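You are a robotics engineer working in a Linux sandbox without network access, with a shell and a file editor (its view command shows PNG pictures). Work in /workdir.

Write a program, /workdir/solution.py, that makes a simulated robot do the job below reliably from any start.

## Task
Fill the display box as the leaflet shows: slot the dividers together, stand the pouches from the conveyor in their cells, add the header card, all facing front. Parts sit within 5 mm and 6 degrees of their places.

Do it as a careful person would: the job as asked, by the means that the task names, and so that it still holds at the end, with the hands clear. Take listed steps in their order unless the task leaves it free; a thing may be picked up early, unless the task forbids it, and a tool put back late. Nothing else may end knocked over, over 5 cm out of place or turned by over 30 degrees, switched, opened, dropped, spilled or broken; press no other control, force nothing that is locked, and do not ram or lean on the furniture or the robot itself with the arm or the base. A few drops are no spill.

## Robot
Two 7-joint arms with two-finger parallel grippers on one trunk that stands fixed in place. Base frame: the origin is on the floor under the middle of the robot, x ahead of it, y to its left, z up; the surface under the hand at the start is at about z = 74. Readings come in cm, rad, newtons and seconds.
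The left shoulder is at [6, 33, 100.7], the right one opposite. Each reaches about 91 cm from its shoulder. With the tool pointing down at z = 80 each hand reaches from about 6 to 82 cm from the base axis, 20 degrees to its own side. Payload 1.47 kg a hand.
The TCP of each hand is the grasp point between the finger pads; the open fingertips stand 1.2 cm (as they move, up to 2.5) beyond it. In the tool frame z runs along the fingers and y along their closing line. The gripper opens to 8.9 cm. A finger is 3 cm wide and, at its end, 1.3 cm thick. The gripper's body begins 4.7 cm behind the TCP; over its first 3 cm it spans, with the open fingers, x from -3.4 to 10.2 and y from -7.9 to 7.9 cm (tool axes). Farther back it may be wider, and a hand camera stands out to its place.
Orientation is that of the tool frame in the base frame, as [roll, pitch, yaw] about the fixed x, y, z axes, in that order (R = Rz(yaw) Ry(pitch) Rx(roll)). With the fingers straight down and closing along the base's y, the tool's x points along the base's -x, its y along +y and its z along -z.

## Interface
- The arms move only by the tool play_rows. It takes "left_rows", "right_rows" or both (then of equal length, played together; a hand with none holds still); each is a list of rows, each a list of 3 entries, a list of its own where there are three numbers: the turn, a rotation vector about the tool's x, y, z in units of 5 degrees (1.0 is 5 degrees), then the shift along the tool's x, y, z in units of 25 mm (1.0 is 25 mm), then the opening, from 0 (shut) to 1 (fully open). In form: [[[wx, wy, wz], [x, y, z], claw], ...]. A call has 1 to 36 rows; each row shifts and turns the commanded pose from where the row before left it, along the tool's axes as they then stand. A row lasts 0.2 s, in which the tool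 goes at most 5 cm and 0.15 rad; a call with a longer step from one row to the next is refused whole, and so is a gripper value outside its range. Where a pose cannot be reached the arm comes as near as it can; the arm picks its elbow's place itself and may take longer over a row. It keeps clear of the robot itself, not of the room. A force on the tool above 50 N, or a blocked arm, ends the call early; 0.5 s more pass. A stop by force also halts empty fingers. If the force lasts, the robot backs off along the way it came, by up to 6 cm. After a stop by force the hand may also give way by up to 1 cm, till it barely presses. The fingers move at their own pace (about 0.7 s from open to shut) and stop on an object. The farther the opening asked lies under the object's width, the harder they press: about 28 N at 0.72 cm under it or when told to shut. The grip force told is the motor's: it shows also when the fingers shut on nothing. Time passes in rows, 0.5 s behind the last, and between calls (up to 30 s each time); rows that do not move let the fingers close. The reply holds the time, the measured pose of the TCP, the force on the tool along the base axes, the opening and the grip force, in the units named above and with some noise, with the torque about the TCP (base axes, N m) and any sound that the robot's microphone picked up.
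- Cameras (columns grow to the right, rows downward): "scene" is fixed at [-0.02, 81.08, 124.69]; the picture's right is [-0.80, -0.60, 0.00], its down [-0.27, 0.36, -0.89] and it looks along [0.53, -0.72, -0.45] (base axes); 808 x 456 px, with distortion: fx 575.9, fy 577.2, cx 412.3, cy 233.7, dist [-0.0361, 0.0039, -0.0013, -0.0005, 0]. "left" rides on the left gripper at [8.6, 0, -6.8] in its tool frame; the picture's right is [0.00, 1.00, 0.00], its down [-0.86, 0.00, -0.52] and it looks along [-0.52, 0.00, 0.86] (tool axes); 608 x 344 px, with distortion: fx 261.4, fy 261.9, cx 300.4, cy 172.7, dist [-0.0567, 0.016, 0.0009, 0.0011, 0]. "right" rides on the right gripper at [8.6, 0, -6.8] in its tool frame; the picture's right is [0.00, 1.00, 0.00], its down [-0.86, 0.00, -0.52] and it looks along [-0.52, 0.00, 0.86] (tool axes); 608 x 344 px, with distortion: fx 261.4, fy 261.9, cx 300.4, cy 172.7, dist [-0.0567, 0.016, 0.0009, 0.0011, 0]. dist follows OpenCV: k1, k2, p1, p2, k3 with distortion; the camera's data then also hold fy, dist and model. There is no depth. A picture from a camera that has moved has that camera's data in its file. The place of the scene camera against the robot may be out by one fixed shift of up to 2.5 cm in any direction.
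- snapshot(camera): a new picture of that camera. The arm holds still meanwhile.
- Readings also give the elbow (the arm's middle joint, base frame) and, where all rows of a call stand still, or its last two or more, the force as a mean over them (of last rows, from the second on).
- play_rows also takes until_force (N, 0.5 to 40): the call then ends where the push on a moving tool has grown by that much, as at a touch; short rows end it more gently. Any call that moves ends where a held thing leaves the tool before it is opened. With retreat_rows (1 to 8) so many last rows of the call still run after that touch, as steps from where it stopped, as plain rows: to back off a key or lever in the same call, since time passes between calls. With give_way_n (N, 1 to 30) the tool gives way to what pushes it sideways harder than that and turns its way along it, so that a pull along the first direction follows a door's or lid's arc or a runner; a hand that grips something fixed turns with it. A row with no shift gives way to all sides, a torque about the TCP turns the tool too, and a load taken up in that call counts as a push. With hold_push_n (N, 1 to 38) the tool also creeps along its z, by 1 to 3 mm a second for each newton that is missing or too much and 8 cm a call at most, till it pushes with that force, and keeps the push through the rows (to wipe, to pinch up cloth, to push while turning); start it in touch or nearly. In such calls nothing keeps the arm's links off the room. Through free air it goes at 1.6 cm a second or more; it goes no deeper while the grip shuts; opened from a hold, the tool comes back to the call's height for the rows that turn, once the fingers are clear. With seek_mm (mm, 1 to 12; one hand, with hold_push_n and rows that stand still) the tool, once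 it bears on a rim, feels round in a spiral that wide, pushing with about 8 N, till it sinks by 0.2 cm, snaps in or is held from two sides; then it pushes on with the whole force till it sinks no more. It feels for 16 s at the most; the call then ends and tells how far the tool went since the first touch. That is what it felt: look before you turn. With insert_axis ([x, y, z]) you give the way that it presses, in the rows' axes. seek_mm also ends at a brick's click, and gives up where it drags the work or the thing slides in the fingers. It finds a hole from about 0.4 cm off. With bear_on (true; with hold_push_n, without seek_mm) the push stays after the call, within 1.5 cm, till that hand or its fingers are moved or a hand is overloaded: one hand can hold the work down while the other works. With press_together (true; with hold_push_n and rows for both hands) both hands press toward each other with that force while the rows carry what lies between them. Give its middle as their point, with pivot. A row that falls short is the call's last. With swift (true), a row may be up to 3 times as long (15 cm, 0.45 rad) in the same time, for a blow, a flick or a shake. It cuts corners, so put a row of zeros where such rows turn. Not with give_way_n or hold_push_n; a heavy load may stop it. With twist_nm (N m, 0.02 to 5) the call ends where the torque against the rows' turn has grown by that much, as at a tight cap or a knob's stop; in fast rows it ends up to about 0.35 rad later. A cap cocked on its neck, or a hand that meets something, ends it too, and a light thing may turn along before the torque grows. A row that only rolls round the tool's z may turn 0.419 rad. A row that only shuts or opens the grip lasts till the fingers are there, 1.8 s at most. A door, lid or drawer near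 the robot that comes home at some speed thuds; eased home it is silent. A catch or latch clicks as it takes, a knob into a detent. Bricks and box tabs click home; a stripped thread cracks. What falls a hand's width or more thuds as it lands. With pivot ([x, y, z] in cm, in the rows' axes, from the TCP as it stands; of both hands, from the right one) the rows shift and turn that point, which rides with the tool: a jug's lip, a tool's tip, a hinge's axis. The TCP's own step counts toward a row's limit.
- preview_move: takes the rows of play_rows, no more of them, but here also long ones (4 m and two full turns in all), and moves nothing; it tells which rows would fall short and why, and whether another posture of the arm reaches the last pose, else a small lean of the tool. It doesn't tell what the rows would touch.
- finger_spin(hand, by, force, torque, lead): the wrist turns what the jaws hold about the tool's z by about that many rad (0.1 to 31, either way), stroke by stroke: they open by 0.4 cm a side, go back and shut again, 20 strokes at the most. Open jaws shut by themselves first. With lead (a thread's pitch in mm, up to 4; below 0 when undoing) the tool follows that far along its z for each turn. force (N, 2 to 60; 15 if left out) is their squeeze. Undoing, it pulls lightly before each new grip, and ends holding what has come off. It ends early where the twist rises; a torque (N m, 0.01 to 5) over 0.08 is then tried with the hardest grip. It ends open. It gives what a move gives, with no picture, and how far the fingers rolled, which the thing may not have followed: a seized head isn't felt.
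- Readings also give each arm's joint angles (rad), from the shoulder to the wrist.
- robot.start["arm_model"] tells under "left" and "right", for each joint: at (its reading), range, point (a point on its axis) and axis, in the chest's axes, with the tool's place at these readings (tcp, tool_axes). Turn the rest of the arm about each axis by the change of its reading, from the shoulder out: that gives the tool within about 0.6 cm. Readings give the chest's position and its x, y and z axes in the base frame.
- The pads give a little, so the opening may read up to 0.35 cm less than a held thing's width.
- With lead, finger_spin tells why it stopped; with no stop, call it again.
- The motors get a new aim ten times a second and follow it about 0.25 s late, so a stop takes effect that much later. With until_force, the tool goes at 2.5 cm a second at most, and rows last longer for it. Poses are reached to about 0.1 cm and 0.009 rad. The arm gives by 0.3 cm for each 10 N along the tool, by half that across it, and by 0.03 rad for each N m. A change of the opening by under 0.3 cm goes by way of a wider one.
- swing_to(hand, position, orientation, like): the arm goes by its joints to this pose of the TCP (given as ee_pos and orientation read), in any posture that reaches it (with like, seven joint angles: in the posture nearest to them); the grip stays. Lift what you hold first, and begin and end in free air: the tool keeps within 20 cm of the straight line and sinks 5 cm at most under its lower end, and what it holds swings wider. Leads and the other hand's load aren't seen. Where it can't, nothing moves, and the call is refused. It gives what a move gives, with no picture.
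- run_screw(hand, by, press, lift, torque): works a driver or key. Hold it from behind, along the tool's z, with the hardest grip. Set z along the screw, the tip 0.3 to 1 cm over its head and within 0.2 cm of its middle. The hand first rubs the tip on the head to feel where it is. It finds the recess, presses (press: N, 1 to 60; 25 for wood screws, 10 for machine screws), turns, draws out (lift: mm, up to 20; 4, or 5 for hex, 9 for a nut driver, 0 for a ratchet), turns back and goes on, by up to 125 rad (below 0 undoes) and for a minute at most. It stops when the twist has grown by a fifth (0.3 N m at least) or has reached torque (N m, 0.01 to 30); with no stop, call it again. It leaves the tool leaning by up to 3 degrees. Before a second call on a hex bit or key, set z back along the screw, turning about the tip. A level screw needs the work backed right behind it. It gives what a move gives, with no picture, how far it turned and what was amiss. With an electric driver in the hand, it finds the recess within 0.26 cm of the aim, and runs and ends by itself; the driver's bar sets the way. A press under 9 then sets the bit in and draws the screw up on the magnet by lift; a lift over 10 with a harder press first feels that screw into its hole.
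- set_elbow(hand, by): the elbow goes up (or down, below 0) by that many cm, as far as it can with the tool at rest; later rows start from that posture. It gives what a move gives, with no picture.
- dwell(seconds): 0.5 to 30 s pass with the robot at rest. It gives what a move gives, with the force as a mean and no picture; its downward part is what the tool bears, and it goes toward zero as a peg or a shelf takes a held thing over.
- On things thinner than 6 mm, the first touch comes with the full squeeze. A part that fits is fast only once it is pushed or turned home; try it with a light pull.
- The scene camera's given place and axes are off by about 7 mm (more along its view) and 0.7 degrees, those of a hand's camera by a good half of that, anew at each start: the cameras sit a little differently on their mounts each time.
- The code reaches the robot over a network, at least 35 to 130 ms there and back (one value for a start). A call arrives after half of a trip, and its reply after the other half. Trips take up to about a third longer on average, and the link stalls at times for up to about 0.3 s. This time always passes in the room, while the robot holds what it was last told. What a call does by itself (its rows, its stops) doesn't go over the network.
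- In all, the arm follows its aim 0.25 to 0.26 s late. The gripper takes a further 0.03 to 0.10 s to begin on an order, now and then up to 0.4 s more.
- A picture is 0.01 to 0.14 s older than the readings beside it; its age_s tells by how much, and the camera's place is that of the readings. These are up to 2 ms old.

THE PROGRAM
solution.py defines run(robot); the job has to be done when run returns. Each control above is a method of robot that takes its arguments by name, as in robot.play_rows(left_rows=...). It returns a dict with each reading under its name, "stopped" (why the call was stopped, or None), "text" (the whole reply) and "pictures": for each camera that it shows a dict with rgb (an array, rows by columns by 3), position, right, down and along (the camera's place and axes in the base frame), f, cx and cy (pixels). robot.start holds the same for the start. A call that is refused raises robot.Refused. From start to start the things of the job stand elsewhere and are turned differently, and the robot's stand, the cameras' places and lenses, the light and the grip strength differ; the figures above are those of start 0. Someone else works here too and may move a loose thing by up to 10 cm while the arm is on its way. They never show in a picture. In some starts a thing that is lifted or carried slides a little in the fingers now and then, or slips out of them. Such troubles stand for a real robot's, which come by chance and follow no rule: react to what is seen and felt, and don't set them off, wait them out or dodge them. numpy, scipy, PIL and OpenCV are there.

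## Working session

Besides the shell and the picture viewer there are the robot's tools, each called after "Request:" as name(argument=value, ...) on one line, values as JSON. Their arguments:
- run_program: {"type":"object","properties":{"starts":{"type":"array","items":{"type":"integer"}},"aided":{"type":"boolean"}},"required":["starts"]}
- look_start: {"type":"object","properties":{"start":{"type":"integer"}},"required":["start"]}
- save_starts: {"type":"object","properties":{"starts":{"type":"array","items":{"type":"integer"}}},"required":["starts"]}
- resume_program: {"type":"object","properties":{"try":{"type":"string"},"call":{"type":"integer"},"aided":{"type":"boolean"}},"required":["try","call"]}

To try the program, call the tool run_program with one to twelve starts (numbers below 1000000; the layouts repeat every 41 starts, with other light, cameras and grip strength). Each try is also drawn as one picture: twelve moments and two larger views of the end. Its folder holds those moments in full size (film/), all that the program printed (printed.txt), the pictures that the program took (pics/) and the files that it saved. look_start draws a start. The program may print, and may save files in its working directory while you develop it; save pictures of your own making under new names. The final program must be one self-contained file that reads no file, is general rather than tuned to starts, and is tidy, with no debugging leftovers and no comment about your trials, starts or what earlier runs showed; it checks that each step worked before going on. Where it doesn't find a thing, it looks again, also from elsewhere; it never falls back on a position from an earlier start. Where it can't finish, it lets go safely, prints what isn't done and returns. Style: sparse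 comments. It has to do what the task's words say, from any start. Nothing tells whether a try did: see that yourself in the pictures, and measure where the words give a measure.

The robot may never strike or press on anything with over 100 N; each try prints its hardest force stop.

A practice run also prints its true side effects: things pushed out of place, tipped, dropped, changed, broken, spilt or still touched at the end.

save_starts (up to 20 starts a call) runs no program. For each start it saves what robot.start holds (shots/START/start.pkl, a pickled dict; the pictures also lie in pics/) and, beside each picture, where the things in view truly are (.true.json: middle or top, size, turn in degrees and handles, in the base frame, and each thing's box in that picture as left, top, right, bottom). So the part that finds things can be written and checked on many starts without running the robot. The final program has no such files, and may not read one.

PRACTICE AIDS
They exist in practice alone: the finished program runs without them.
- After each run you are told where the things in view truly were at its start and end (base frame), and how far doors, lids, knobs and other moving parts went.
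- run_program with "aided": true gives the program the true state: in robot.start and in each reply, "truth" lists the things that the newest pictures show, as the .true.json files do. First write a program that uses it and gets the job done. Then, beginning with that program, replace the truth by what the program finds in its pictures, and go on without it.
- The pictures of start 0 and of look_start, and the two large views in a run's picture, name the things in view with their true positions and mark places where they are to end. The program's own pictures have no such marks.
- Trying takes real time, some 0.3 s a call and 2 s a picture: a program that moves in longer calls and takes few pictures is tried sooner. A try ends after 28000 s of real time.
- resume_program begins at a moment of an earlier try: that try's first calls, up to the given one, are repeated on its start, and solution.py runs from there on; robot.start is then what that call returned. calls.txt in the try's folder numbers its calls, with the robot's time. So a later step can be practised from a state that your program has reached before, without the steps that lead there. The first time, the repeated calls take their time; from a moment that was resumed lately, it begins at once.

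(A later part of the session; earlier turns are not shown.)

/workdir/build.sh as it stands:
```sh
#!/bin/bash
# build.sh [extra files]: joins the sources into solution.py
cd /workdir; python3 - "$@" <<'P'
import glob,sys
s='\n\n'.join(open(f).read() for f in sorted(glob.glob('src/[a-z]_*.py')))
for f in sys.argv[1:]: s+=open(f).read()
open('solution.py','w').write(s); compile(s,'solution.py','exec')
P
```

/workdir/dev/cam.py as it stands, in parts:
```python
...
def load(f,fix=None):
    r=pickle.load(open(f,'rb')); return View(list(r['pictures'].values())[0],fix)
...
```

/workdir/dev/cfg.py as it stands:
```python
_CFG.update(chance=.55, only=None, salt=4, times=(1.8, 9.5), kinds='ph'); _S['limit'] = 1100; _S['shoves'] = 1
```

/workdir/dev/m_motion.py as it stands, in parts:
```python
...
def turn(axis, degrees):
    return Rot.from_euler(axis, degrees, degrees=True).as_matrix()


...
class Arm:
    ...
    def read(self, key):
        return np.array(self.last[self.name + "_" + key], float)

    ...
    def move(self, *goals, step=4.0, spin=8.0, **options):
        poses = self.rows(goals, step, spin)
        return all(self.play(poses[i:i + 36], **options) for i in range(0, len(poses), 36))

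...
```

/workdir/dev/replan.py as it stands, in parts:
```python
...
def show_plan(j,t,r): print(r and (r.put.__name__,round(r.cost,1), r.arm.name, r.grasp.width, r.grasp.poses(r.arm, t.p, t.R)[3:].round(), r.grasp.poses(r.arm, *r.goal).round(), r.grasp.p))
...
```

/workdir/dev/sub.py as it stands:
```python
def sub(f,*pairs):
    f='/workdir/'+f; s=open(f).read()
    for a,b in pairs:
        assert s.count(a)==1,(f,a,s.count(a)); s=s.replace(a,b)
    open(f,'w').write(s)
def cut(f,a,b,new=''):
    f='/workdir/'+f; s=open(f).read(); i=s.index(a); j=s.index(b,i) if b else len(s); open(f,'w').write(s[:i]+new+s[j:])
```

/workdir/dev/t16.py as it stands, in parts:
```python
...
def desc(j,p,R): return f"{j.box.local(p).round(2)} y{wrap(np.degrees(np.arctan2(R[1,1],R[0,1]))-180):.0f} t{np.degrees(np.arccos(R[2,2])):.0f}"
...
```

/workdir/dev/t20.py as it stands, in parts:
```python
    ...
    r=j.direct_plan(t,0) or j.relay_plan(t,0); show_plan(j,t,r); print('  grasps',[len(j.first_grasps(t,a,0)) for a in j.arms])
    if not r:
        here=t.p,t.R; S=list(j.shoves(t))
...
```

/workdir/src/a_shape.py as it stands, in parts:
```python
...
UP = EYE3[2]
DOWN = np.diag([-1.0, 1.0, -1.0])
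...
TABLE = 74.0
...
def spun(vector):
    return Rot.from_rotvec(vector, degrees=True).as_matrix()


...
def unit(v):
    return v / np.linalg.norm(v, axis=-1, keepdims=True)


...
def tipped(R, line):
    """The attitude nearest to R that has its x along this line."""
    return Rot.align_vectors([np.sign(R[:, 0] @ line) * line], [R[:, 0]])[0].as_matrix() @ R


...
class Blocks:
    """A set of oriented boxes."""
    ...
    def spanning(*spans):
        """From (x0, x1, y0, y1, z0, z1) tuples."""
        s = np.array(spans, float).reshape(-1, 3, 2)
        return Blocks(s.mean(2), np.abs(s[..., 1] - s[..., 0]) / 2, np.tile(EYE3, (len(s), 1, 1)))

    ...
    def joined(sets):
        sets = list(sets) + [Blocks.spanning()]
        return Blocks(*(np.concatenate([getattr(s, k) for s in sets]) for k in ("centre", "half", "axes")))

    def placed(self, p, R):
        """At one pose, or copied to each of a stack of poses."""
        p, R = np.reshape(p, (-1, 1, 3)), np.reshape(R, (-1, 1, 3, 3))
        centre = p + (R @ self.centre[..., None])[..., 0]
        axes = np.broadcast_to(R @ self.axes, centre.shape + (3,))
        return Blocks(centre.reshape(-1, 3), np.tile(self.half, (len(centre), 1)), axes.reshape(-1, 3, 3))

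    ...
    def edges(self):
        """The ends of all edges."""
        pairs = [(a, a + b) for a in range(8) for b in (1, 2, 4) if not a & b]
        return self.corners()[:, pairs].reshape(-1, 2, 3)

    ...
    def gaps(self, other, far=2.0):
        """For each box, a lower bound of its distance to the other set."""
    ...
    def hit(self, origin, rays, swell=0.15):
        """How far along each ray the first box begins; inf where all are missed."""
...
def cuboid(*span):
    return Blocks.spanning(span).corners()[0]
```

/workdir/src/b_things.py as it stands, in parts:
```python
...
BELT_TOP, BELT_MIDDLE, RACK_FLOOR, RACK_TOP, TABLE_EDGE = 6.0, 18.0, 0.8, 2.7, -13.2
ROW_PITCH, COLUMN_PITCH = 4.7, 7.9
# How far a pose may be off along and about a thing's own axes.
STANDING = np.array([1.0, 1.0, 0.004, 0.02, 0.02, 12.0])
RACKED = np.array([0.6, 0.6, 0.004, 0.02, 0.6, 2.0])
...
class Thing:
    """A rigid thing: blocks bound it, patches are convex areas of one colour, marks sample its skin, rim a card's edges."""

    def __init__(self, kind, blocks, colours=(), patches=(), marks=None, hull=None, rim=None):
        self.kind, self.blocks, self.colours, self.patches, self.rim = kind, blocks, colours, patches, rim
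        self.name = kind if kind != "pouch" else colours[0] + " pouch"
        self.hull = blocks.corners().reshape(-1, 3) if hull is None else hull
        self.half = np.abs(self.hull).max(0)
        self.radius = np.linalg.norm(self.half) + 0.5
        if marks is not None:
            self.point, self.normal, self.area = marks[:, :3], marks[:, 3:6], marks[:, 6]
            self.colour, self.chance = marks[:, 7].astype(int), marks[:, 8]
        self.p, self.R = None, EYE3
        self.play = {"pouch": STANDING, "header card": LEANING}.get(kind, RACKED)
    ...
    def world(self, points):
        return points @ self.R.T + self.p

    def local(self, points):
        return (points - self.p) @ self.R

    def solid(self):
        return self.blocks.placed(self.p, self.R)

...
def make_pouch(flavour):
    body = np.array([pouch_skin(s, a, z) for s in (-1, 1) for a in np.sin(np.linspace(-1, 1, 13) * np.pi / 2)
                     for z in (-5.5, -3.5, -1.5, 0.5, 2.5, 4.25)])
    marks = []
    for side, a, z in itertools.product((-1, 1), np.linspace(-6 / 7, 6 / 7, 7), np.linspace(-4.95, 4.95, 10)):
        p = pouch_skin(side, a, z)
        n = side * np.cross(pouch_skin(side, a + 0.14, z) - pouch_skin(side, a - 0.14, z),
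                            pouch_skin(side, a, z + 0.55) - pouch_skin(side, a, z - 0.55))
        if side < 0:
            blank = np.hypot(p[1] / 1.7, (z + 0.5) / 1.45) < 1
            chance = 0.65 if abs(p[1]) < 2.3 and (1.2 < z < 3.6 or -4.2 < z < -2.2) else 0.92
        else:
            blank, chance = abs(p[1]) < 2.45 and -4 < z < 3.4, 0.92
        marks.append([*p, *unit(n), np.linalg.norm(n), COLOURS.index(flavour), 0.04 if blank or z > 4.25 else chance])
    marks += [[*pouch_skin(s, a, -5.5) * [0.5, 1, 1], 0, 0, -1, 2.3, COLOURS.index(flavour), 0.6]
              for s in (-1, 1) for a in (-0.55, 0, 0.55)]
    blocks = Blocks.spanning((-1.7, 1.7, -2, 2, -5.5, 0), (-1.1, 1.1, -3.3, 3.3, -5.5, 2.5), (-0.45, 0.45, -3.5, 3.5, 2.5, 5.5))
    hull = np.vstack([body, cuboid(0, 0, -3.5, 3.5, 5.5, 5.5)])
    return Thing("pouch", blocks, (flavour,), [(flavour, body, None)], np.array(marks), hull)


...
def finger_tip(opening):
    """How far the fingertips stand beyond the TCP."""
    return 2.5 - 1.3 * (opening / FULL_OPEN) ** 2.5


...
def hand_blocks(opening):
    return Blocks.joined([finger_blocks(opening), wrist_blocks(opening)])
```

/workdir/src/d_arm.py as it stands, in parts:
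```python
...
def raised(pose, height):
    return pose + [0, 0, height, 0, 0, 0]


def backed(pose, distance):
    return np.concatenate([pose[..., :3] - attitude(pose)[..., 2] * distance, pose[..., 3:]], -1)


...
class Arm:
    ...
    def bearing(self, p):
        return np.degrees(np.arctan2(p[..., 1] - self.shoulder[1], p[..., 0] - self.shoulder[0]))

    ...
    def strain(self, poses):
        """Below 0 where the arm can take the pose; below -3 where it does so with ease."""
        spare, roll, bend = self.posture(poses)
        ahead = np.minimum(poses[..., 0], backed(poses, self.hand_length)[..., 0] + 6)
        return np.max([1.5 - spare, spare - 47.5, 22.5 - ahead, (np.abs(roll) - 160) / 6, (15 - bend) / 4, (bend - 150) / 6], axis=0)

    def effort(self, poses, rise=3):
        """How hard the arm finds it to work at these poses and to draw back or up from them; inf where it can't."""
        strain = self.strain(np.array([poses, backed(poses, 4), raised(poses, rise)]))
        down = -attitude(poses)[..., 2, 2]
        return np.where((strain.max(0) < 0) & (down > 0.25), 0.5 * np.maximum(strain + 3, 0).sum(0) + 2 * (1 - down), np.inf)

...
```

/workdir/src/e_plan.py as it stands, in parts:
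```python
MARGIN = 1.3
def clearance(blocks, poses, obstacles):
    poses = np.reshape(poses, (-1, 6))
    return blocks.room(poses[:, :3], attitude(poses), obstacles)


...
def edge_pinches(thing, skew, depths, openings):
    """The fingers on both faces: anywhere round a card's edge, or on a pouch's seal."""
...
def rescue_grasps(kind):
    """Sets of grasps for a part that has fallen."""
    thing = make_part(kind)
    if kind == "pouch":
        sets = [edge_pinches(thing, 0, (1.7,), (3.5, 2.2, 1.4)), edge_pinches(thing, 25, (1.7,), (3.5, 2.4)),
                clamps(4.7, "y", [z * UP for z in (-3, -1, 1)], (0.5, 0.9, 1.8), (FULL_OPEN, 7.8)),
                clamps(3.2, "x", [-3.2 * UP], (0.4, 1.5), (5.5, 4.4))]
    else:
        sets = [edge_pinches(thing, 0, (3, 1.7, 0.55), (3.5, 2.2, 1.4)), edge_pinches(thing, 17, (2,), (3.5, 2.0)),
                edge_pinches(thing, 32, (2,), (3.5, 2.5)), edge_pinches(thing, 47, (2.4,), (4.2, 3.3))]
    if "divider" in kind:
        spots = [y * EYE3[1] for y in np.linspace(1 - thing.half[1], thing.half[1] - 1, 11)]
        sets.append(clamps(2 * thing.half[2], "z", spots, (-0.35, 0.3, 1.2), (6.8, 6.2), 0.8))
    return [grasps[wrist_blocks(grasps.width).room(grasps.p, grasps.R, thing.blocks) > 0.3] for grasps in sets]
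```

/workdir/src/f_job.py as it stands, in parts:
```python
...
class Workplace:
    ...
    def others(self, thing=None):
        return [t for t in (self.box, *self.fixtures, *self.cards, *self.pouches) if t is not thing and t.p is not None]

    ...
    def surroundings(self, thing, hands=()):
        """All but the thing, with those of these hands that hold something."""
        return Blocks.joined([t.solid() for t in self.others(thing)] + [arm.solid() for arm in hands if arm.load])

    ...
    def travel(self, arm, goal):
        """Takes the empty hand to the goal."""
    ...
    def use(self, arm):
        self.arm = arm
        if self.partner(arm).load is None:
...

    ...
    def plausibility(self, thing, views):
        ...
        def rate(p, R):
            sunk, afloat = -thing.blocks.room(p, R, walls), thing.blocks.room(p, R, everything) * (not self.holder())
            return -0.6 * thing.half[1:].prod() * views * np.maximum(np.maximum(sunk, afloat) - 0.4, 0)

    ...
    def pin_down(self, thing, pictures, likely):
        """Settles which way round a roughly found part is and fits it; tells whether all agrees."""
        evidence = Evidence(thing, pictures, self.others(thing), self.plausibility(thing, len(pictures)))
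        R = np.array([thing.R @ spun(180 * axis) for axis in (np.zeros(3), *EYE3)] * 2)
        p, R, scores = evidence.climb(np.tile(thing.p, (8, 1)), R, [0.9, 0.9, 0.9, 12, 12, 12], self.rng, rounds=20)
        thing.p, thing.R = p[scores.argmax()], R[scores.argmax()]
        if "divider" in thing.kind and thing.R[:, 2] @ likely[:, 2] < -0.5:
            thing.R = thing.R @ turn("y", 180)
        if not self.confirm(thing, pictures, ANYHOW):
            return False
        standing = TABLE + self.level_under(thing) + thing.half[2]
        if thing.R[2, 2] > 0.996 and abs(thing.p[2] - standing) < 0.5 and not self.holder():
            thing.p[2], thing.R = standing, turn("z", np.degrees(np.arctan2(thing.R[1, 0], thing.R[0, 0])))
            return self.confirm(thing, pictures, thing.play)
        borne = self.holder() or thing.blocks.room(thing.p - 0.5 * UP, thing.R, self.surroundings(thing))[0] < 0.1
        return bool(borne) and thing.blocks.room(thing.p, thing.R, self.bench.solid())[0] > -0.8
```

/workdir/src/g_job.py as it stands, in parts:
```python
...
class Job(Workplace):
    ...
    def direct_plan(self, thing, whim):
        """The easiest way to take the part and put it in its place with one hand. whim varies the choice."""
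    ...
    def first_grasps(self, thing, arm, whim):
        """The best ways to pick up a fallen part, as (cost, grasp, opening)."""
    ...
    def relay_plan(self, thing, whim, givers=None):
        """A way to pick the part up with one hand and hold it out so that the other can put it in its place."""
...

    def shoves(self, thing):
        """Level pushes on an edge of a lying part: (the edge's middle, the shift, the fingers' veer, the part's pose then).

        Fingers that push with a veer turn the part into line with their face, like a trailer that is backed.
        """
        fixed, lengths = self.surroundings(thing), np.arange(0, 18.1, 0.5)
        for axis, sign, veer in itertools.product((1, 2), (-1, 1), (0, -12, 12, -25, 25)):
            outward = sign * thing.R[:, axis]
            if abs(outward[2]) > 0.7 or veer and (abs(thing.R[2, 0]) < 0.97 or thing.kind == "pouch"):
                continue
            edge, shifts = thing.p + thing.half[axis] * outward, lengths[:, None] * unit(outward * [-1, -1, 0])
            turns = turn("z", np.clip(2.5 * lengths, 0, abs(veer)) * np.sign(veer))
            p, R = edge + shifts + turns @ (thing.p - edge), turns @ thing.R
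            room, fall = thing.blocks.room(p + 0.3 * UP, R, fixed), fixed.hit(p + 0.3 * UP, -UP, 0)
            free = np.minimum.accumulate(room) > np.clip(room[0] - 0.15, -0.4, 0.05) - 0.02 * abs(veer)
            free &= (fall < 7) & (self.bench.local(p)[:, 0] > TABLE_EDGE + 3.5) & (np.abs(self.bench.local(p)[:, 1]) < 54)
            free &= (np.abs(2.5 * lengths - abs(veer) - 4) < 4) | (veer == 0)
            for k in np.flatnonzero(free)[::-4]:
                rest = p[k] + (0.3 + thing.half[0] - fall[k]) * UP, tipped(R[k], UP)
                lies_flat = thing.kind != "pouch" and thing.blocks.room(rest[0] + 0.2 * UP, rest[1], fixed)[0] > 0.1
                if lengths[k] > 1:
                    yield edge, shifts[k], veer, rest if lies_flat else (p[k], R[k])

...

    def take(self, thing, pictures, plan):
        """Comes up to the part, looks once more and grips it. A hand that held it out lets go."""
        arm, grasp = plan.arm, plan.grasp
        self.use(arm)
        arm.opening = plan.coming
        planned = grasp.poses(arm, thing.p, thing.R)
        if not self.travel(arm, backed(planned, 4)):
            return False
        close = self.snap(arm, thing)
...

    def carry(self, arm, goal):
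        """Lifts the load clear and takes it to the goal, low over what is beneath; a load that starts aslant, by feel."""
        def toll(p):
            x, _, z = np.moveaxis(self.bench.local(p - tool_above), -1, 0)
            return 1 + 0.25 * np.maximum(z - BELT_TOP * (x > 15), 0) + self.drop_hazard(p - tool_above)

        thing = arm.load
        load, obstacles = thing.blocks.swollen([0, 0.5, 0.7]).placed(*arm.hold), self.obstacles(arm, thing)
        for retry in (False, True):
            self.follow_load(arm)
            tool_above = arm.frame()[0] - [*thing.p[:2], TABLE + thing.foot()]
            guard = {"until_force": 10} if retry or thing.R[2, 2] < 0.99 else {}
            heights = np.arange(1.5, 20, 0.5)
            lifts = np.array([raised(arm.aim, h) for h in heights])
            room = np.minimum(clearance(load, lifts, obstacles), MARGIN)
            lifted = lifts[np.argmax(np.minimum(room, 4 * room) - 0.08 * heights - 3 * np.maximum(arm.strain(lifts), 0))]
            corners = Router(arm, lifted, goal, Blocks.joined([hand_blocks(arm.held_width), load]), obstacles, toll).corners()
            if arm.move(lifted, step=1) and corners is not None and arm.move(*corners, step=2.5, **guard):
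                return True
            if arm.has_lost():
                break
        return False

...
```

```bash
cd /workdir; python3 - <<'E'
exec(open('/workdir/dev/sub.py').read())
sub('src/b_things.py',('''    """A rigid thing: blocks bound it, patches are convex areas of one colour, marks sample its skin, rim a card's edges."""

    def __init__(self, kind, blocks, colours=(), patches=(), marks=None, hull=None, rim=None):
        self.kind, self.blocks, self.colours, self.patches, self.rim = kind, blocks, colours, patches, rim
''','''    """A rigid thing: blocks bound it and core lies within it.

    patches are convex areas of one colour, marks sample its skin, rim a card's edges.
    """

    def __init__(self, kind, blocks, colours=(), patches=(), marks=None, hull=None, rim=None, core=None):
        self.kind, self.blocks, self.colours, self.patches, self.rim = kind, blocks, colours, patches, rim
        self.core = core or blocks
'''),('''    return Thing("pouch", blocks, (flavour,), [(flavour, body, None)], np.array(marks), hull)
''','''    core = Blocks.spanning((-1.45, 1.45, -1.1, 1.1, -5.5, -1.5), (-0.7, 0.7, -2.4, 2.4, -5.5, 1), (-0.1, 0.1, -3.1, 3.1, -5.5, 5.5))
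    return Thing("pouch", blocks, (flavour,), [(flavour, body, None)], np.array(marks), hull, core=core)
'''))
sub('src/f_job.py',('-thing.blocks.room(p, R, walls), thing','-thing.core.room(p, R, walls), thing'),
('return bool(borne) and thing.blocks.room(thing.p','return bool(borne) and thing.core.room(thing.p'))
cut('src/g_job.py','    def shoves(self, thing):','    def take(self, thing, pictures, plan):','''    def card_pushes(self, card):
        """Level pushes on the middle of an edge, as (where the fingertip starts, the direction, the fingers' veer, cost).

        Fingers that push with a veer turn the card into line with their face, like a trailer that is backed.
        """
        for axis, sign, veer in itertools.product((1, 2), (-1, 1), (0, -12, 12, -25, 25)):
            outward = sign * card.R[:, axis]
            if abs(outward[2]) < 0.7 and (not veer or abs(card.R[2, 0]) > 0.97):
                way = unit(outward * [-1, -1, 0])
                yield card.p + card.half[axis] * outward - 0.7 * way - 1.1 * UP, way, veer, 0

    def pouch_pushes(self, pouch):
        """As a card's, but towards the belly from all round; where there is no room beside it, the fingers bear on its slope."""
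        belly, skin = pouch.world(-1.8 * UP), pouch.world(pouch.point)
        for way in turn("z", np.arange(0, 360, 22.5)) @ self.bench.R[:, 0]:
            behind = np.where(np.abs((skin - belly) @ np.cross(UP, way)) < 1.7, (belly - skin) @ way, -np.inf)
            for back in (behind.max() + 1.1, behind.max() - 0.8, 0.8):
                spot = belly - back * way
                spot[2] = skin[behind > back - 0.4, 2].max(initial=TABLE + 1) - 0.6
                yield spot, way, 0, 1.5 * (behind.max() + 1.1 - back)

    def slides(self, thing, spot, way, veer):
        """How far such a push can take the part, each with the pose in which it comes to rest."""
        fixed, lengths = self.surroundings(thing), np.arange(0, 30.1 if thing.kind == "pouch" else 18.1, 0.5)
        turns, edge = turn("z", np.clip(2.5 * lengths, 0, abs(veer)) * np.sign(veer)), spot + 0.7 * way
        p, R = edge + lengths[:, None] * way + turns @ (thing.p - edge), turns @ thing.R
        room, fall = thing.core.room(p + 0.3 * UP, R, fixed), fixed.hit(p + 0.3 * UP, -UP, 0)
        free = np.minimum.accumulate(room) > np.clip(room[0] - 0.15, -0.4, 0.05) - 0.02 * abs(veer) - 0.4 * (thing.kind == "pouch")
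        free &= (fall < 7) & (self.bench.local(p)[:, 0] > TABLE_EDGE + 3.5) & (np.abs(self.bench.local(p)[:, 1]) < 54)
        free &= ((np.abs(2.5 * lengths - abs(veer) - 4) < 4) | (veer == 0)) & (lengths > 1)
        for k in np.flatnonzero(free)[::-max(4, free.sum() // 6)]:
            rest = p[k] + (0.3 + thing.half[0] - fall[k]) * UP, tipped(R[k], UP)
            yield lengths[k], rest if thing.core.room(rest[0] + 0.2 * UP, rest[1], fixed)[0] > 0.1 else (p[k], R[k])

    def stroke(self, thing, spot, way, veer, length):
        """The best way to make that push with shut fingers: (cost, arm, first pose, last pose)."""
        fixed, aside, hand = self.surroundings(thing), np.cross(UP, way), hand_blocks(0)
        loose = Blocks.joined(t.solid() for t in self.others(thing) if t is not self.bench)
        options, asides = [], [(0, 0)] if veer else list(itertools.product((0, -15, 15), (0, -0.9, 0.9)))
        for yaw, forward, (lean, offset) in itertools.product((0, 90, 180, 270), (0, 20), asides):
            R = turn("z", veer) @ spun(forward * aside) @ spun(lean * way) @ np.array([way, aside, UP]).T @ turn("z", yaw) @ DOWN
            tip = cuboid(-1.5, 1.5, -1.3, 1.3, finger_tip(0), finger_tip(0)) @ R.T
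            p = spot + offset * aside - tip.mean(0) - ((tip - tip.mean(0)) @ way).max() * way
            floor = spot[2] + 1.6 - fixed.hit(p + tip + 1.6 * UP, -UP, 0).min()
            p[2] = max(floor, spot[2]) - tip[:, 2].min()
            track = p + np.linspace(0, length + 0.7, 8 + int(length / 3))[:, None] * way
            bites = hand.room(p + 2 * way + 0.12 * UP, R, thing.core.placed(thing.p, thing.R))[0] < 0
            if bites and hand.room(track + 0.45 * UP, R, fixed).min() > 0.3:
                room = min(hand.room(track, R, loose).min(), 1.5)
                cost = 0.05 * (forward + 2 * abs(lean)) + abs(offset) + 3 * (1.5 - room) if room > 0.6 else np.inf
                for arm in self.arms:
                    poses = arm.poses(track, np.tile(R, (len(track), 1, 1)), arm.bearing(track.mean(0)) + 180)
                    options.append((cost + arm.effort(poses).max(), arm, poses[0], poses[-1]))
        return min(options, key=lambda option: option[0], default=(np.inf,))

    @contextlib.contextmanager
    def supposing(self, thing, pose):
        here, (thing.p, thing.R) = (thing.p, thing.R), pose
        yield
        thing.p, thing.R = here

    def shoves(self, thing, whim):
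        """The best pushes that take a lying part to where it can be gripped, or at least into the open."""
        def awkwardness(there):
            with self.supposing(thing, there):
                grips = [way[0] for arm in self.arms for way in self.first_grasps(thing, arm, 0)]
                return min(grips) - 2 * np.log(len(grips)) if grips else 60 + (5 - fixed.gaps(thing.solid(), 5)).sum()

        fixed, options = self.surroundings(thing), []
        for *push, doubt in list(self.pouch_pushes(thing) if thing.kind == "pouch" else self.card_pushes(thing)):
            for length, there in list(self.slides(thing, *push))[::-1]:
                cost, *stroke = self.stroke(thing, *push, length)
                if not np.isfinite(cost):
                    break
                options.append((cost + doubt + awkwardness(there) + 0.1 * length + whim * self.rng.random(), *stroke, there))
        return sorted(options, key=lambda option: option[0])[:3]

    def shove(self, thing, whim):
        soft = thing.kind == "pouch"
        for _, arm, first, last, there in self.shoves(thing, whim):
            self.use(arm)
            arm.opening = 0
            if self.travel(arm, raised(first, 4)):
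                arm.move(raised(first, 0.8 + soft), step=0.6, until_force=3)
                glides = not arm.move(raised(first, -0.15), step=0.08, until_force=2) and not soft
                if arm.aim[2] < first[2] + 0.3 + soft:
                    feel = {"until_force": 15, "hold_push_n": 2} if glides else {"until_force": 7}
                    arm.move(np.r_[last[:2], arm.aim[2], last[3:]], step=0.5, **feel)
                    thing.p, thing.R = there
                arm.move(arm.aim + 0.4 * unit(first - last), raised(arm.aim + 0.4 * unit(first - last), 4.5), step=1)
                return True
        return False

''')
sub('src/g_job.py',('''            heights = np.arange(1.5, 20, 0.5)
            lifts = np.array([raised(arm.aim, h) for h in heights])
            room = np.minimum(clearance(load, lifts, obstacles), MARGIN)
            lifted = lifts[np.argmax(np.minimum(room, 4 * room) - 0.08 * heights - 3 * np.maximum(arm.strain(lifts), 0))]
''','''            lifted = self.lift(arm, load, obstacles)
'''),('''    def carry(self, arm, goal):
''','''    def lift(self, arm, load, obstacles):
        """A pose in which the load is clear: straight above, or up along its own face where it lies under something."""
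        face, lengths, options = arm.load.R[:, 0], np.arange(1.5, 20, 0.5), []
        for way, merit in ((UP, 1.0), (UP - face * face[2], 0.0))[:1 + (0.15 < abs(face[2]) < 0.93)]:
            lifts = arm.aim + lengths[:, None] * np.r_[unit(way), 0, 0, 0]
            room = np.minimum(clearance(load, lifts, obstacles), MARGIN)
            scraping = np.minimum.accumulate(np.minimum(clearance(arm.load.core.placed(*arm.hold), lifts, self.bench.solid()), 0))
            merit = merit + np.minimum(room, 4 * room) + 6 * scraping - 0.08 * lengths - 3 * np.maximum(arm.strain(lifts), 0)
            options.append((merit.max(), lifts[merit.argmax()]))
        return max(options, key=lambda option: option[0])[1]

    def carry(self, arm, goal):
'''))
cut('dev/t20.py','    if not r:',None,'''    for step in range(4):
        if r: break
        t0=time.time(); S=j.shoves(t,0)
        for c,a,f,l,there in S: print('   shove %.1f'%c,a.name,j.box.local(f[:3]).round(1),f[3:].round(),(l-f)[:2].round(1),'->',desc(j,*there),'%.0fs'%(time.time()-t0))
        if not S: break
        t.p,t.R=S[0][-1]; r=j.direct_plan(t,0) or j.relay_plan(t,0); show_plan(j,t,r)
''')
E
rm -f /tmp/st_*; timeout 570 python3 dev/t20.py 031_start11 43 031_start14 55 031_start13 119 2>&1 | cut -c1-200
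```

```text
031_start11 teal pouch [ 9.96 27.31  2.42] y-2 t88 True normal [ 0.69  0.03 -0.72] room -0.90
None
  grasps [0, 0]
   shove 103.0 left [10.6 32.   6.5] [180. -15.  20.] [-0.  -2.2] -> [ 9.96 25.81  1.73] y-1 t90 7s
   shove 104.2 left [10.6 32.   6.5] [180. -15.  20.] [-0.  -4.2] -> [ 9.96 23.81  1.73] y-1 t90 7s
   shove 107.9 left [10.6 21.2  6.7] [180. -15.   0.] [0.  3.2] -> [ 9.97 29.81  1.73] y-1 t90 7s
None
   shove 103.8 left [10.6 19.8  5.6] [180. -15.   0.] [0.  2.2] -> [ 9.96 27.31  1.73] y-1 t90 9s
   shove 107.0 left [10.6 21.9  5.6] [180. -15.   0.] [0.  2.2] -> [ 9.96 27.31  1.73] y-1 t90 9s
   shove 107.0 left [10.6 19.8  5.6] [180. -15.   0.] [0.  4.2] -> [ 9.97 29.31  1.73] y-1 t90 9s
None
   shove 106.9 left [10.6 21.3  5.6] [180. -15.   0.] [0.  2.7] -> [ 9.97 29.31  1.73] y-1 t90 9s
   shove 108.5 left [10.6 27.6  5.3] [180. -15.  -0.] [-0.  -2.2] -> [ 9.96 25.81  1.73] y-1 t90 9s
   shove 109.1 left [10.6 21.3  5.6] [180. -15.   0.] [0.  4.7] -> [ 9.97 31.31  1.73] y-1 t90 9s
None
   shove 108.9 left [10.6 23.3  5.6] [180. -15.   0.] [0.  3.2] -> [ 9.97 31.81  1.73] y-1 t90 8s
   shove 109.9 left [10.6 29.6  5.3] [180. -15.  -0.] [-0.  -4.2] -> [ 9.96 25.81  1.73] y-1 t90 8s
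   shove 111.1 left [10.6 29.6  5.3] [180. -15.  -0.] [-0.  -6.2] -> [ 9.96 23.81  1.73] y-1 t90 8s
None
031_start14 teal pouch [10.39 11.67  3.83] y-14 t75 True normal [ 0.68  0.18 -0.71] room -0.97
None
  grasps [0, 0]
   shove 140.1 left [10.4  7.6  7.5] [90. -0. -0.] [-0.   3.2] -> [10.39 14.17  3.83] y-14 t75 4s
None
031_start13 teal pouch [  4.47 -17.8    1.12] y-102 t97 True normal [-0.12  0.01 -0.99] room -0.60
None
  grasps [0, 0]
   shove 108.2 right [ -3.7 -18.3   2.9] [90. -0.  0.] [10.2  0. ] -> [ 13.97 -17.81   1.12] y-102 t97 16s
   shove 109.8 right [ -1.8 -17.4   5.3] [90. -0.  0.] [10.2  0. ] -> [ 13.97 -17.81   1.12] y-102 t97 16s
   shove 113.4 right [  0.6 -17.4   5.3] [90. -0.  0.] [10.2  0. ] -> [ 13.97 -17.81   1.12] y-102 t97 16s
None
   shove 100.9 right [  8.3 -20.1   4.9] [225.   0.   0.] [1.6 1.6] -> [ 15.03 -16.75   1.12] y-102 t97 8s
   shove 101.4 right [  7.3 -21.4   3.2] [135.  15.   0.] [1.6 1.6] -> [ 15.03 -16.75   1.12] y-102 t97 8s
None
```

```bash
cd /workdir; for r in runs/*; do if [ -f $r/printed.txt ] && ! grep -q "_CFG\|_STAGE" $r/solution.py; then n=$(grep -c "take True" $r/printed.txt); echo "$(basename $r) takes $n"; grep -h -A3 "SLIP" $r/printed.txt | grep -o "SLIP.*\] \[\|TRUE.*\] \[" | sed 's/ \[$//; s/  */ /g; s/^/     /' ; fi; done 2>/dev/null | awk '/takes/{n+=$3; if($3>10)f++; name=$1; next} {print name, $0} END{print "takes",n,"full",f}' | grep -v "divider" | cut -c1-130 | tail -60
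```

```text
009_start10      SLIP pouch up after 1.0 s [71.5, 31.8, 93.8, 177.1, 0.0, -0.1]
009_start4      SLIP pouch up after 1.0 s [65.1, 38.4, 93.7, 88.9, 0.2, -0.3]
009_start4      SLIP pouch up after 1.0 s [65.5, 47.2, 93.7, 79.8, 0.3, -0.1]
009_start4      SLIP pouch carry after 5.2 s [50.9, -15.6, 98.2, 101.6, 0.1, -0.2]
009_start6      SLIP pouch out after 2.2 s [63.9, -7.5, 98.2, 150.5, 15.1, 0.1]
009_start7      SLIP short up after 2.1 s [40.1, -17.1, 88.4, 270.1, 0.1, 0.2]
013_start0      TRUE [([37.0, 8.9, 77.2], 0.0, 2), ([36.4, -12.9, 74.1], 3.0, 90)]
013_start4      SLIP red pouch after 1.8 s, moved [ 0.01 -0.01 5.16]
013_start7      SLIP teal pouch after 3.8 s, moved [-18.07 4.23 1.36]
013_start7      TRUE [([43.8, -15.5, 76.7], -70.0, 79)]
015_start6      TRUE [([52.1, 19.0, 77.1], -180.0, 0), ([54.6, -6.6, 76.7], -139.0, 90)]
016_start0      SLIP teal pouch after 1.5 s, moved [-0.03 -0.04 1.54]
018_start16      TRUE ['[ -0.5 -16.1 0.9] y180 T75']
018_start18      TRUE ['[ -3.1 -25.3 3.6] y-90 T0']
018_start18      TRUE ['[ -2.4 -16.3 0.8] y0 T105']
028_start1041      SLIP yellow pouch after 2.8 s, moved [-2.88 -1.65 2.01]
028_start1041      TRUE ['[ 17.7 -12.9 11.5] y-103 T0']
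032_start1044      SLIP teal pouch after 1.3 s, moved [0. 0.03 2.12]
032_start1046      SLIP yellow pouch after 2.4 s, moved [-2.38 2.54 3.6 ]
032_start1046      TRUE ['[ 18.3 -12.4 11.5] y-103 T0']
032_start1046      SLIP yellow pouch after 1.4 s, moved [0.02 0.05 2.01]
032_start1047      SLIP yellow pouch after 1.4 s, moved [0.05 0.03 2.03]
032_start1050      SLIP teal pouch after 3.0 s, moved [-3.21 1.06 2.74]
032_start1050      TRUE ['[ 21. -11.3 7.2] y161 T99']
032_start1050      SLIP red pouch after 5.6 s, moved [-13.96 14.44 2.05]
032_start1050      TRUE ['[ 8.1 -28. 5.5] y155 T0']
032_start1050      SLIP header card after 4.0 s, moved [ 4.02 -12.8 5.25]
032_start1050      TRUE ['[13.8 24.8 7.9] y-90 T29']
032_start1050      TRUE ['[13.8 24.8 7.9] y-90 T29']
takes 381 full 22
```

```bash
cd /workdir; python3 - <<'E'
exec(open('/workdir/dev/sub.py').read())
sub('src/g_job.py',('''        free &= (fall < 7) & (self.bench.local(p)[:, 0] > TABLE_EDGE + 3.5) & (np.abs(self.bench.local(p)[:, 1]) < 54)
''','''        x, y, z = self.bench.local(p).T
        free &= (fall < 7) & (x > TABLE_EDGE + 3.5) & (np.abs(y) < 54) & ((x < max(x[0] + 0.1, 8)) | (z > BELT_TOP))
'''),('''                return min(grips) - 2 * np.log(len(grips)) if grips else 60 + (5 - fixed.gaps(thing.solid(), 5)).sum()
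''','''                if grips:
                    return min(grips) - 2 * np.log(len(grips))
                if thing.kind == "pouch":
                    return 60 + np.linalg.norm(self.bench.local(thing.p)[:2] - CLEARINGS, axis=1).min()
                return 60 + (5 - fixed.gaps(thing.solid(), 5)).sum()
'''))
sub('src/b_things.py',('''ROW_PITCH, COLUMN_PITCH = 4.7, 7.9
''','''ROW_PITCH, COLUMN_PITCH = 4.7, 7.9
CLEARINGS = np.array([(3, -41), (-9, -18), (-9, 19), (8, 53)])
'''))
sub('src/e_plan.py',('''edge_pinches(thing, 25, (1.7,), (3.5, 2.4)),
''','''edge_pinches(thing, 25, (1.7,), (3.5, 2.4)),
                edge_pinches(thing, 45, (1.9, 1.2), (3.5, 2.6)),
'''))
E
rm -f /tmp/st_*; timeout 570 python3 dev/t20.py 031_start11 43 031_start14 55 031_start13 119 2>&1 | cut -c1-200
```

```text
031_start11 teal pouch [ 9.96 27.31  2.42] y-2 t88 True normal [ 0.69  0.03 -0.72] room -0.90
None
  grasps [0, 0]
   shove 85.7 left [10.6 21.2  6.7] [180. -15.   0.] [0.  7.2] -> [ 9.97 33.81  2.42] y-2 t88 7s
   shove 87.7 left [10.6 32.   6.5] [180. -15.  20.] [-0.  -6.2] -> [ 9.96 21.81  1.73] y-1 t90 7s
   shove 87.7 left [10.6 32.   6.5] [180. -15.  20.] [-0.  -8.2] -> [ 9.96 19.81  2.42] y-2 t88 7s
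None
031_start14 teal pouch [10.39 11.67  3.83] y-14 t75 True normal [ 0.68  0.18 -0.71] room -0.97
('offer', np.float64(12.7), 'left', 0.3, array([90., 15., -2.]), array([ 51.,  30.,  98., 243., -24.,   7.]), array([-1.28, -4.43,  6.65]))
  grasps [2, 0]
031_start13 teal pouch [  4.47 -17.8    1.12] y-102 t97 True normal [-0.12  0.01 -0.99] room -0.60
None
  grasps [0, 0]
   shove 73.7 right [  8.9 -24.9   2.9] [225.  -0.   0.] [-1.6  1.6] -> [  3.41 -16.74   1.12] y-102 t97 10s
   shove 75.6 right [  9.4 -21.2   2.9] [158.  -0.  -0.] [-3.4  1.4] -> [  1.7  -16.65   1.12] y-102 t97 10s
   shove 76.5 right [  8.8 -22.3   2.9] [225.  -0.   0.] [-1.6  1.6] -> [  3.41 -16.74   1.12] y-102 t97 10s
None
   shove 2.5 right [  9.3 -17.    3.2] [ 90. -15.  -0.] [-13.7  -0. ] -> [ -9.59 -16.72   1.12] y-102 t97 16s
   shove 5.4 right [  9.3 -17.    3.2] [ 90. -15.  -0.] [-11.7  -0. ] -> [ -7.59 -16.73   1.12] y-102 t97 16s
   shove 10.0 right [  3.8 -16.4   4.6] [90.  0. -0.] [-13.7  -0. ] -> [ -9.59 -16.72   1.12] y-102 t97 16s
('offer', np.float64(8.2), 'left', 4.7, array([168.,  -7.,  -1.]), array([ 71., -11.,  86.,  88.,  59.,  17.]), array([-1.34, -0.  , -3.  ]))
```

```bash
cd /workdir; python3 - <<'E'
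exec(open('/workdir/dev/sub.py').read())
sub('src/g_job.py',('def slides(self, thing, spot, way, veer):','def slides(self, thing, spot, way, veer, whim):'),
('''        free = np.minimum.accumulate(room) > np.clip(room[0] - 0.15, -0.4, 0.05) - 0.02 * abs(veer) - 0.4 * (thing.kind == "pouch")
''','''        yielding = min(0.4 + 0.1 * whim, 1) if thing.kind == "pouch" else 0.02 * abs(veer)
        free = np.minimum.accumulate(room) > np.clip(room[0] - 0.15, -0.4, 0.05) - yielding
'''),('self.slides(thing, *push)','self.slides(thing, *push, whim)'))
E
cat dev/inject.py | cut -c1-220; echo "_CFG.update(chance=.6, only=None, salt=5, times=(2.8, 6.2), kinds='ph'); _S['limit'] = 1100; _S['shoves'] = 1" > dev/cfg.py; ./build.sh dev/hook.py dev/inject.py dev/cfg.py
```

```text
# ---- practice only: let go on purpose during a carry ----
_CFG = dict(chance=0.5, only=None, salt=0, times=(2.0, 5.8), kinds='lsph')
_I = dict(rng=None, at=None, tried=set())
_carry = Job.carry
def _carry2(j, arm, goal):
    if _I['rng'] is None: _I['rng'] = np.random.default_rng([int(abs(v) * 100) for v in j.robot.start['left_ee_pos']] + [_CFG['salt']])
    if id(arm.load) not in _I['tried'] and arm.load.kind[0] in _CFG['kinds']:
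        _I['tried'].add(id(arm.load))
        if _I['rng'].random() < _CFG['chance']: _I['at'] = _S['gt'] + _I['rng'].uniform(*_CFG['times'])
    r = _carry(j, arm, goal); _I['at'] = None
    return r
Job.carry = _carry2
def _rows(s, **kw):
    f = _Spy.__getattr__(s, 'play_rows'); key = [k for k in kw if k.endswith('_rows')][0]; rows = kw[key]
    if _I['at'] is not None and _I['at'] < s.t + .2 * len(rows) + .5:
        i = int(np.clip((_I['at'] - s.t) / .2 - 1, 0, min(30, len(rows) - 1))); _I['at'] = None; _log('DROP on purpose')
        f(**{key: rows[:i] + [[w, v, .13] for w, v, c in rows[i:i + 2]] + [[[0] * 3, [0] * 3, .13]] * 3})
        return dict(f(**{key: [[[0] * 3, [0] * 3, 0]]}), stopped='the held thing left the tool')
    return f(**kw)
_Spy.play_rows = _rows
_fit = Job.fit
def _fit2(j, t):
    try: _fit(j, t); _log('FITTED', _cmp(t))
    except Stuck as e:
        _log('STUCK', e, _cmp(t))
        for a in j.arms:
            if a.load: j.put_aside(a)
        raise
Job.fit = _fit2
_assign = Job.assign
Job.assign = lambda j: [t for k, t in enumerate(_assign(j)) if _CFG['only'] is None or k in _CFG['only']]
```

Request:
run_program(starts=[2003,2047,2025,2061,2015], aided=true)

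```text
start 2003: the program ran to its end; ended at 1404 s after 583 calls; force stops 0; side effects: none; picture: runs/041_start2003/film.png
truly, at the start (base frame, cm): long divider strip middle [46.5, 30.5, 77.5], turned -90.0 degrees; short divider strip middle [49.0, -27.0, 77.6], turned -90.0 degrees; long divider strip middle [52.0, 30.5, 77.5], turned -90.0 degrees; short divider strip middle [55.0, -27.0, 77.6], turned -90.0 degrees; header card middle [57.9, 30.5, 83.8], turned -90.0 degrees; mini pouch middle [69.6, 40.4, 85.5], turned 3.0 degrees; mini pouch middle [71.4, 31.1, 85.5], turned -96.0 degrees; mini pouch middle [70.1, 23.6, 85.5], turned -13.0 degrees; mini pouch middle [70.3, 11.7, 85.5], turned -103.0 degrees; mini pouch middle [70.2, -0.9, 85.5], turned -82.0 degrees; mini pouch middle [71.6, -9.4, 85.5], turned -10.0 degrees; mini pouch middle [69.7, -19.1, 85.5], turned -14.0 degrees; mini pouch middle [69.8, -29.6, 85.5], turned -80.0 degrees; mini pouch middle [71.1, -47.9, 85.5], turned 34.0 degrees; display box middle [52.4, 0.0, 77.7], turned -90.0 degrees
truly, at the end (base frame, cm): long divider strip middle [54.4, 0.3, 77.1], turned -90.0 degrees; short divider strip middle [52.0, 4.1, 77.2], turned -180.0 degrees; long divider strip middle [49.7, 0.2, 77.1], turned -90.0 degrees; short divider strip middle [52.0, -3.8, 77.1], turned 0.0 degrees; header card middle [59.4, 0.1, 83.4], turned -90.0 degrees; mini pouch middle [56.7, 0.1, 79.9], turned -90.0 degrees; mini pouch middle [56.8, 8.1, 79.9], turned -90.0 degrees; mini pouch middle [56.7, -7.8, 79.9], turned -90.0 degrees; mini pouch middle [52.0, -7.8, 79.9], turned -90.0 degrees; mini pouch middle [52.2, 8.1, 79.9], turned -90.0 degrees; mini pouch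 middle [51.9, 0.2, 79.9], turned -90.0 degrees; mini pouch middle [47.3, 7.9, 79.9], turned -90.0 degrees; mini pouch middle [47.4, 0.1, 79.9], turned -90.0 degrees; mini pouch middle [47.3, -7.8, 79.9], turned -90.0 degrees

start 2047: the program ran to its end; ended at 1156 s after 530 calls; force stops 0; side effects: none; picture: runs/041_start2047/film.png
truly, at the start (base frame, cm): long divider strip middle [36.5, 30.5, 77.5], turned -90.0 degrees; short divider strip middle [39.0, -27.0, 77.6], turned -90.0 degrees; long divider strip middle [42.0, 30.5, 77.5], turned -90.0 degrees; short divider strip middle [45.0, -27.0, 77.6], turned -90.0 degrees; header card middle [47.9, 30.5, 83.8], turned -90.0 degrees; mini pouch middle [60.3, 38.3, 85.5], turned -99.0 degrees; mini pouch middle [59.9, 28.6, 85.5], turned -88.0 degrees; mini pouch middle [60.7, 18.6, 85.5], turned -84.0 degrees; mini pouch middle [60.0, 8.5, 85.5], turned -94.0 degrees; mini pouch middle [60.7, -1.6, 85.5], turned 100.0 degrees; mini pouch middle [60.1, -11.4, 85.5], turned -93.0 degrees; mini pouch middle [59.3, -21.6, 85.5], turned -91.0 degrees; mini pouch middle [60.1, -32.7, 85.5], turned -88.0 degrees; mini pouch middle [60.3, -48.0, 85.5], turned -97.0 degrees; display box middle [42.4, 0.0, 77.7], turned -90.0 degrees
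truly, at the end (base frame, cm): long divider strip middle [44.3, 0.1, 77.1], turned -90.0 degrees; short divider strip middle [41.9, 4.0, 77.1], turned 0.0 degrees; long divider strip middle [39.6, 0.1, 77.1], turned -90.0 degrees; short divider strip middle [42.0, -3.9, 77.1], turned -180.0 degrees; header card middle [49.4, -0.2, 83.4], turned -90.0 degrees; mini pouch middle [46.6, 0.0, 79.9], turned -90.0 degrees; mini pouch middle [46.6, 7.9, 79.9], turned -90.0 degrees; mini pouch middle [46.6, -7.9, 79.9], turned -90.0 degrees; mini pouch middle [42.0, -8.0, 79.9], turned -90.0 degrees; mini pouch middle [42.0, 8.0, 79.9], turned -90.0 degrees; mini pouch middle [42.0, 0.1, 79.9], turned -90.0 degrees; mini pouch middle [37.2, 7.9, 79.9], turned -90.0 degrees; mini pouch middle [37.2, -0.1, 79.9], turned -90.0 degrees; mini pouch middle [37.2, -8.0, 79.9], turned -90.0 degrees

start 2025: the program ran to its end; ended at 900 s after 385 calls; force stops 0; side effects: none; picture: runs/041_start2025/film.png
truly, at the start (base frame, cm): long divider strip middle [36.5, 25.5, 77.5], turned -90.0 degrees; short divider strip middle [39.0, -32.0, 77.6], turned -90.0 degrees; long divider strip middle [42.0, 25.5, 77.5], turned -90.0 degrees; short divider strip middle [45.0, -32.0, 77.6], turned -90.0 degrees; header card middle [47.9, 25.5, 83.8], turned -90.0 degrees; mini pouch middle [59.8, 34.8, 85.5], turned -104.0 degrees; mini pouch middle [60.3, 25.3, 85.5], turned -102.0 degrees; mini pouch middle [58.2, 15.2, 85.5], turned -92.0 degrees; mini pouch middle [60.6, 5.3, 85.5], turned -95.0 degrees; mini pouch middle [59.7, -4.7, 85.5], turned 10.0 degrees; mini pouch middle [59.7, -18.1, 85.5], turned -100.0 degrees; mini pouch middle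 [58.7, -28.2, 85.5], turned 5.0 degrees; mini pouch middle [60.6, -38.8, 85.5], turned -83.0 degrees; mini pouch middle [59.5, -56.3, 85.5], turned -85.0 degrees; display box middle [42.4, -5.0, 77.7], turned -90.0 degrees; display leaflet middle [82.1, -10.1, 96.3], turned -88.0 degrees
truly, at the end (base frame, cm): long divider strip middle [44.5, -5.0, 77.2], turned -90.0 degrees; short divider strip middle [42.2, -1.0, 77.1], turned 0.0 degrees; long divider strip middle [39.8, -5.0, 77.1], turned -90.0 degrees; short divider strip middle [42.2, -9.0, 77.1], turned -180.0 degrees; header card middle [47.9, 25.5, 83.8], turned -90.0 degrees; mini pouch middle [47.0, -5.2, 79.9], turned -90.0 degrees; mini pouch middle [46.9, 3.0, 79.9], turned -89.0 degrees; mini pouch middle [46.9, -12.8, 79.9], turned -89.0 degrees; mini pouch middle [42.2, -13.0, 79.9], turned -90.0 degrees; mini pouch middle [42.2, 3.0, 79.9], turned -90.0 degrees; mini pouch middle [58.7, -28.2, 85.5], turned 5.0 degrees; mini pouch middle [60.6, -38.8, 85.5], turned -83.0 degrees; mini pouch middle [59.5, -56.3, 85.5], turned -85.0 degrees

start 2061: the program ran to its end; ended at 1480 s after 647 calls; force stops 0; side effects: none; picture: runs/041_start2061/film.png
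truly, at the start (base frame, cm): long divider strip middle [46.5, 30.5, 77.5], turned -90.0 degrees; short divider strip middle [49.0, -27.0, 77.6], turned -90.0 degrees; long divider strip middle [52.0, 30.5, 77.5], turned -90.0 degrees; short divider strip middle [55.0, -27.0, 77.6], turned -90.0 degrees; header card middle [57.9, 30.5, 83.8], turned -90.0 degrees; mini pouch middle [70.2, 38.9, 85.5], turned -98.0 degrees; mini pouch middle [69.2, 29.7, 85.5], turned -86.0 degrees; mini pouch middle [70.6, 16.5, 85.5], turned -85.0 degrees; mini pouch middle [67.4, 7.6, 85.5], turned -139.0 degrees; mini pouch middle [69.7, -1.1, 85.5], turned -91.0 degrees; mini pouch middle [70.0, -11.5, 85.5], turned -97.0 degrees; mini pouch middle [69.5, -22.2, 85.5], turned -85.0 degrees; mini pouch middle [69.5, -35.4, 85.5], turned -82.0 degrees; mini pouch middle [71.7, -44.7, 85.5], turned -67.0 degrees; display box middle [52.4, 0.0, 77.7], turned -90.0 degrees
truly, at the end (base frame, cm): long divider strip middle [54.5, 0.0, 77.1], turned -90.0 degrees; short divider strip middle [52.1, 4.1, 77.1], turned -4.0 degrees; long divider strip middle [49.8, 0.3, 77.1], turned -90.0 degrees; short divider strip middle [52.2, -3.9, 77.2], turned -4.0 degrees; header card middle [59.7, 0.2, 83.4], turned -90.0 degrees; mini pouch middle [56.9, 0.1, 79.9], turned -90.0 degrees; mini pouch middle [56.8, 8.1, 79.9], turned -90.0 degrees; mini pouch middle [56.9, -7.7, 79.9], turned -90.0 degrees; mini pouch middle [52.2, -7.6, 79.9], turned -90.0 degrees; mini pouch middle [52.1, 8.1, 79.9], turned -90.0 degrees; mini pouch middle [52.2, 0.1, 79.9], turned -90.0 degrees; mini pouch middle [47.4, 7.9, 79.9], turned -90.0 degrees; mini pouch middle [47.3, 0.0, 79.9], turned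 -90.0 degrees; mini pouch middle [47.4, -7.8, 79.9], turned -90.0 degrees

start 2015: the program ran to its end; ended at 1441 s after 455 calls; force stops 0; side effects: none; picture: runs/041_start2015/film.png
truly, at the start (base frame, cm): long divider strip middle [46.5, 45.5, 77.5], turned -90.0 degrees; short divider strip middle [49.0, -12.0, 77.6], turned -90.0 degrees; long divider strip middle [52.0, 45.5, 77.5], turned -90.0 degrees; short divider strip middle [55.0, -12.0, 77.6], turned -90.0 degrees; header card middle [57.9, 45.5, 83.8], turned -90.0 degrees; mini pouch middle [70.7, 52.8, 85.5], turned -98.0 degrees; mini pouch middle [71.0, 42.8, 85.5], turned -90.0 degrees; mini pouch middle [70.0, 33.5, 85.5], turned -84.0 degrees; mini pouch middle [70.8, 23.9, 85.5], turned -45.0 degrees; mini pouch middle [67.5, 14.5, 85.5], turned -2.0 degrees; mini pouch middle [68.5, 2.5, 85.5], turned -176.0 degrees; mini pouch middle [69.7, -7.8, 85.5], turned 151.0 degrees; mini pouch middle [69.7, -16.8, 85.5], turned -78.0 degrees; mini pouch middle [70.4, -32.6, 85.5], turned 8.0 degrees; display box middle [52.4, 15.0, 77.7], turned -90.0 degrees
truly, at the end (base frame, cm): long divider strip middle [54.5, 14.9, 77.1], turned -90.0 degrees; short divider strip middle [52.1, 18.9, 77.1], turned -180.0 degrees; long divider strip middle [49.8, 14.9, 77.1], turned -90.0 degrees; short divider strip middle [52.1, 10.9, 77.1], turned 180.0 degrees; header card middle [58.1, 46.7, 83.8], turned -90.0 degrees; mini pouch middle [70.7, 52.8, 85.5], turned -98.0 degrees; mini pouch middle [62.1, 34.9, 76.4], turned -1.0 degrees; mini pouch middle [56.9, 7.0, 79.9], turned -90.0 degrees; mini pouch middle [70.8, 23.9, 85.5], turned -45.0 degrees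; mini pouch middle [67.5, 14.5, 85.5], turned -2.0 degrees; mini pouch middle [68.5, 2.5, 85.5], turned -176.0 degrees; mini pouch middle [69.7, -7.8, 85.5], turned 151.0 degrees; mini pouch middle [69.7, -16.8, 85.5], turned -78.0 degrees; mini pouch middle [70.4, -32.6, 85.5], turned 8.0 degrees; nut pouch middle [28.8, -87.5, 92.8], turned -87.0 degrees; nut pouch middle [10.8, -87.5, 92.8], turned -93.0 degrees
```

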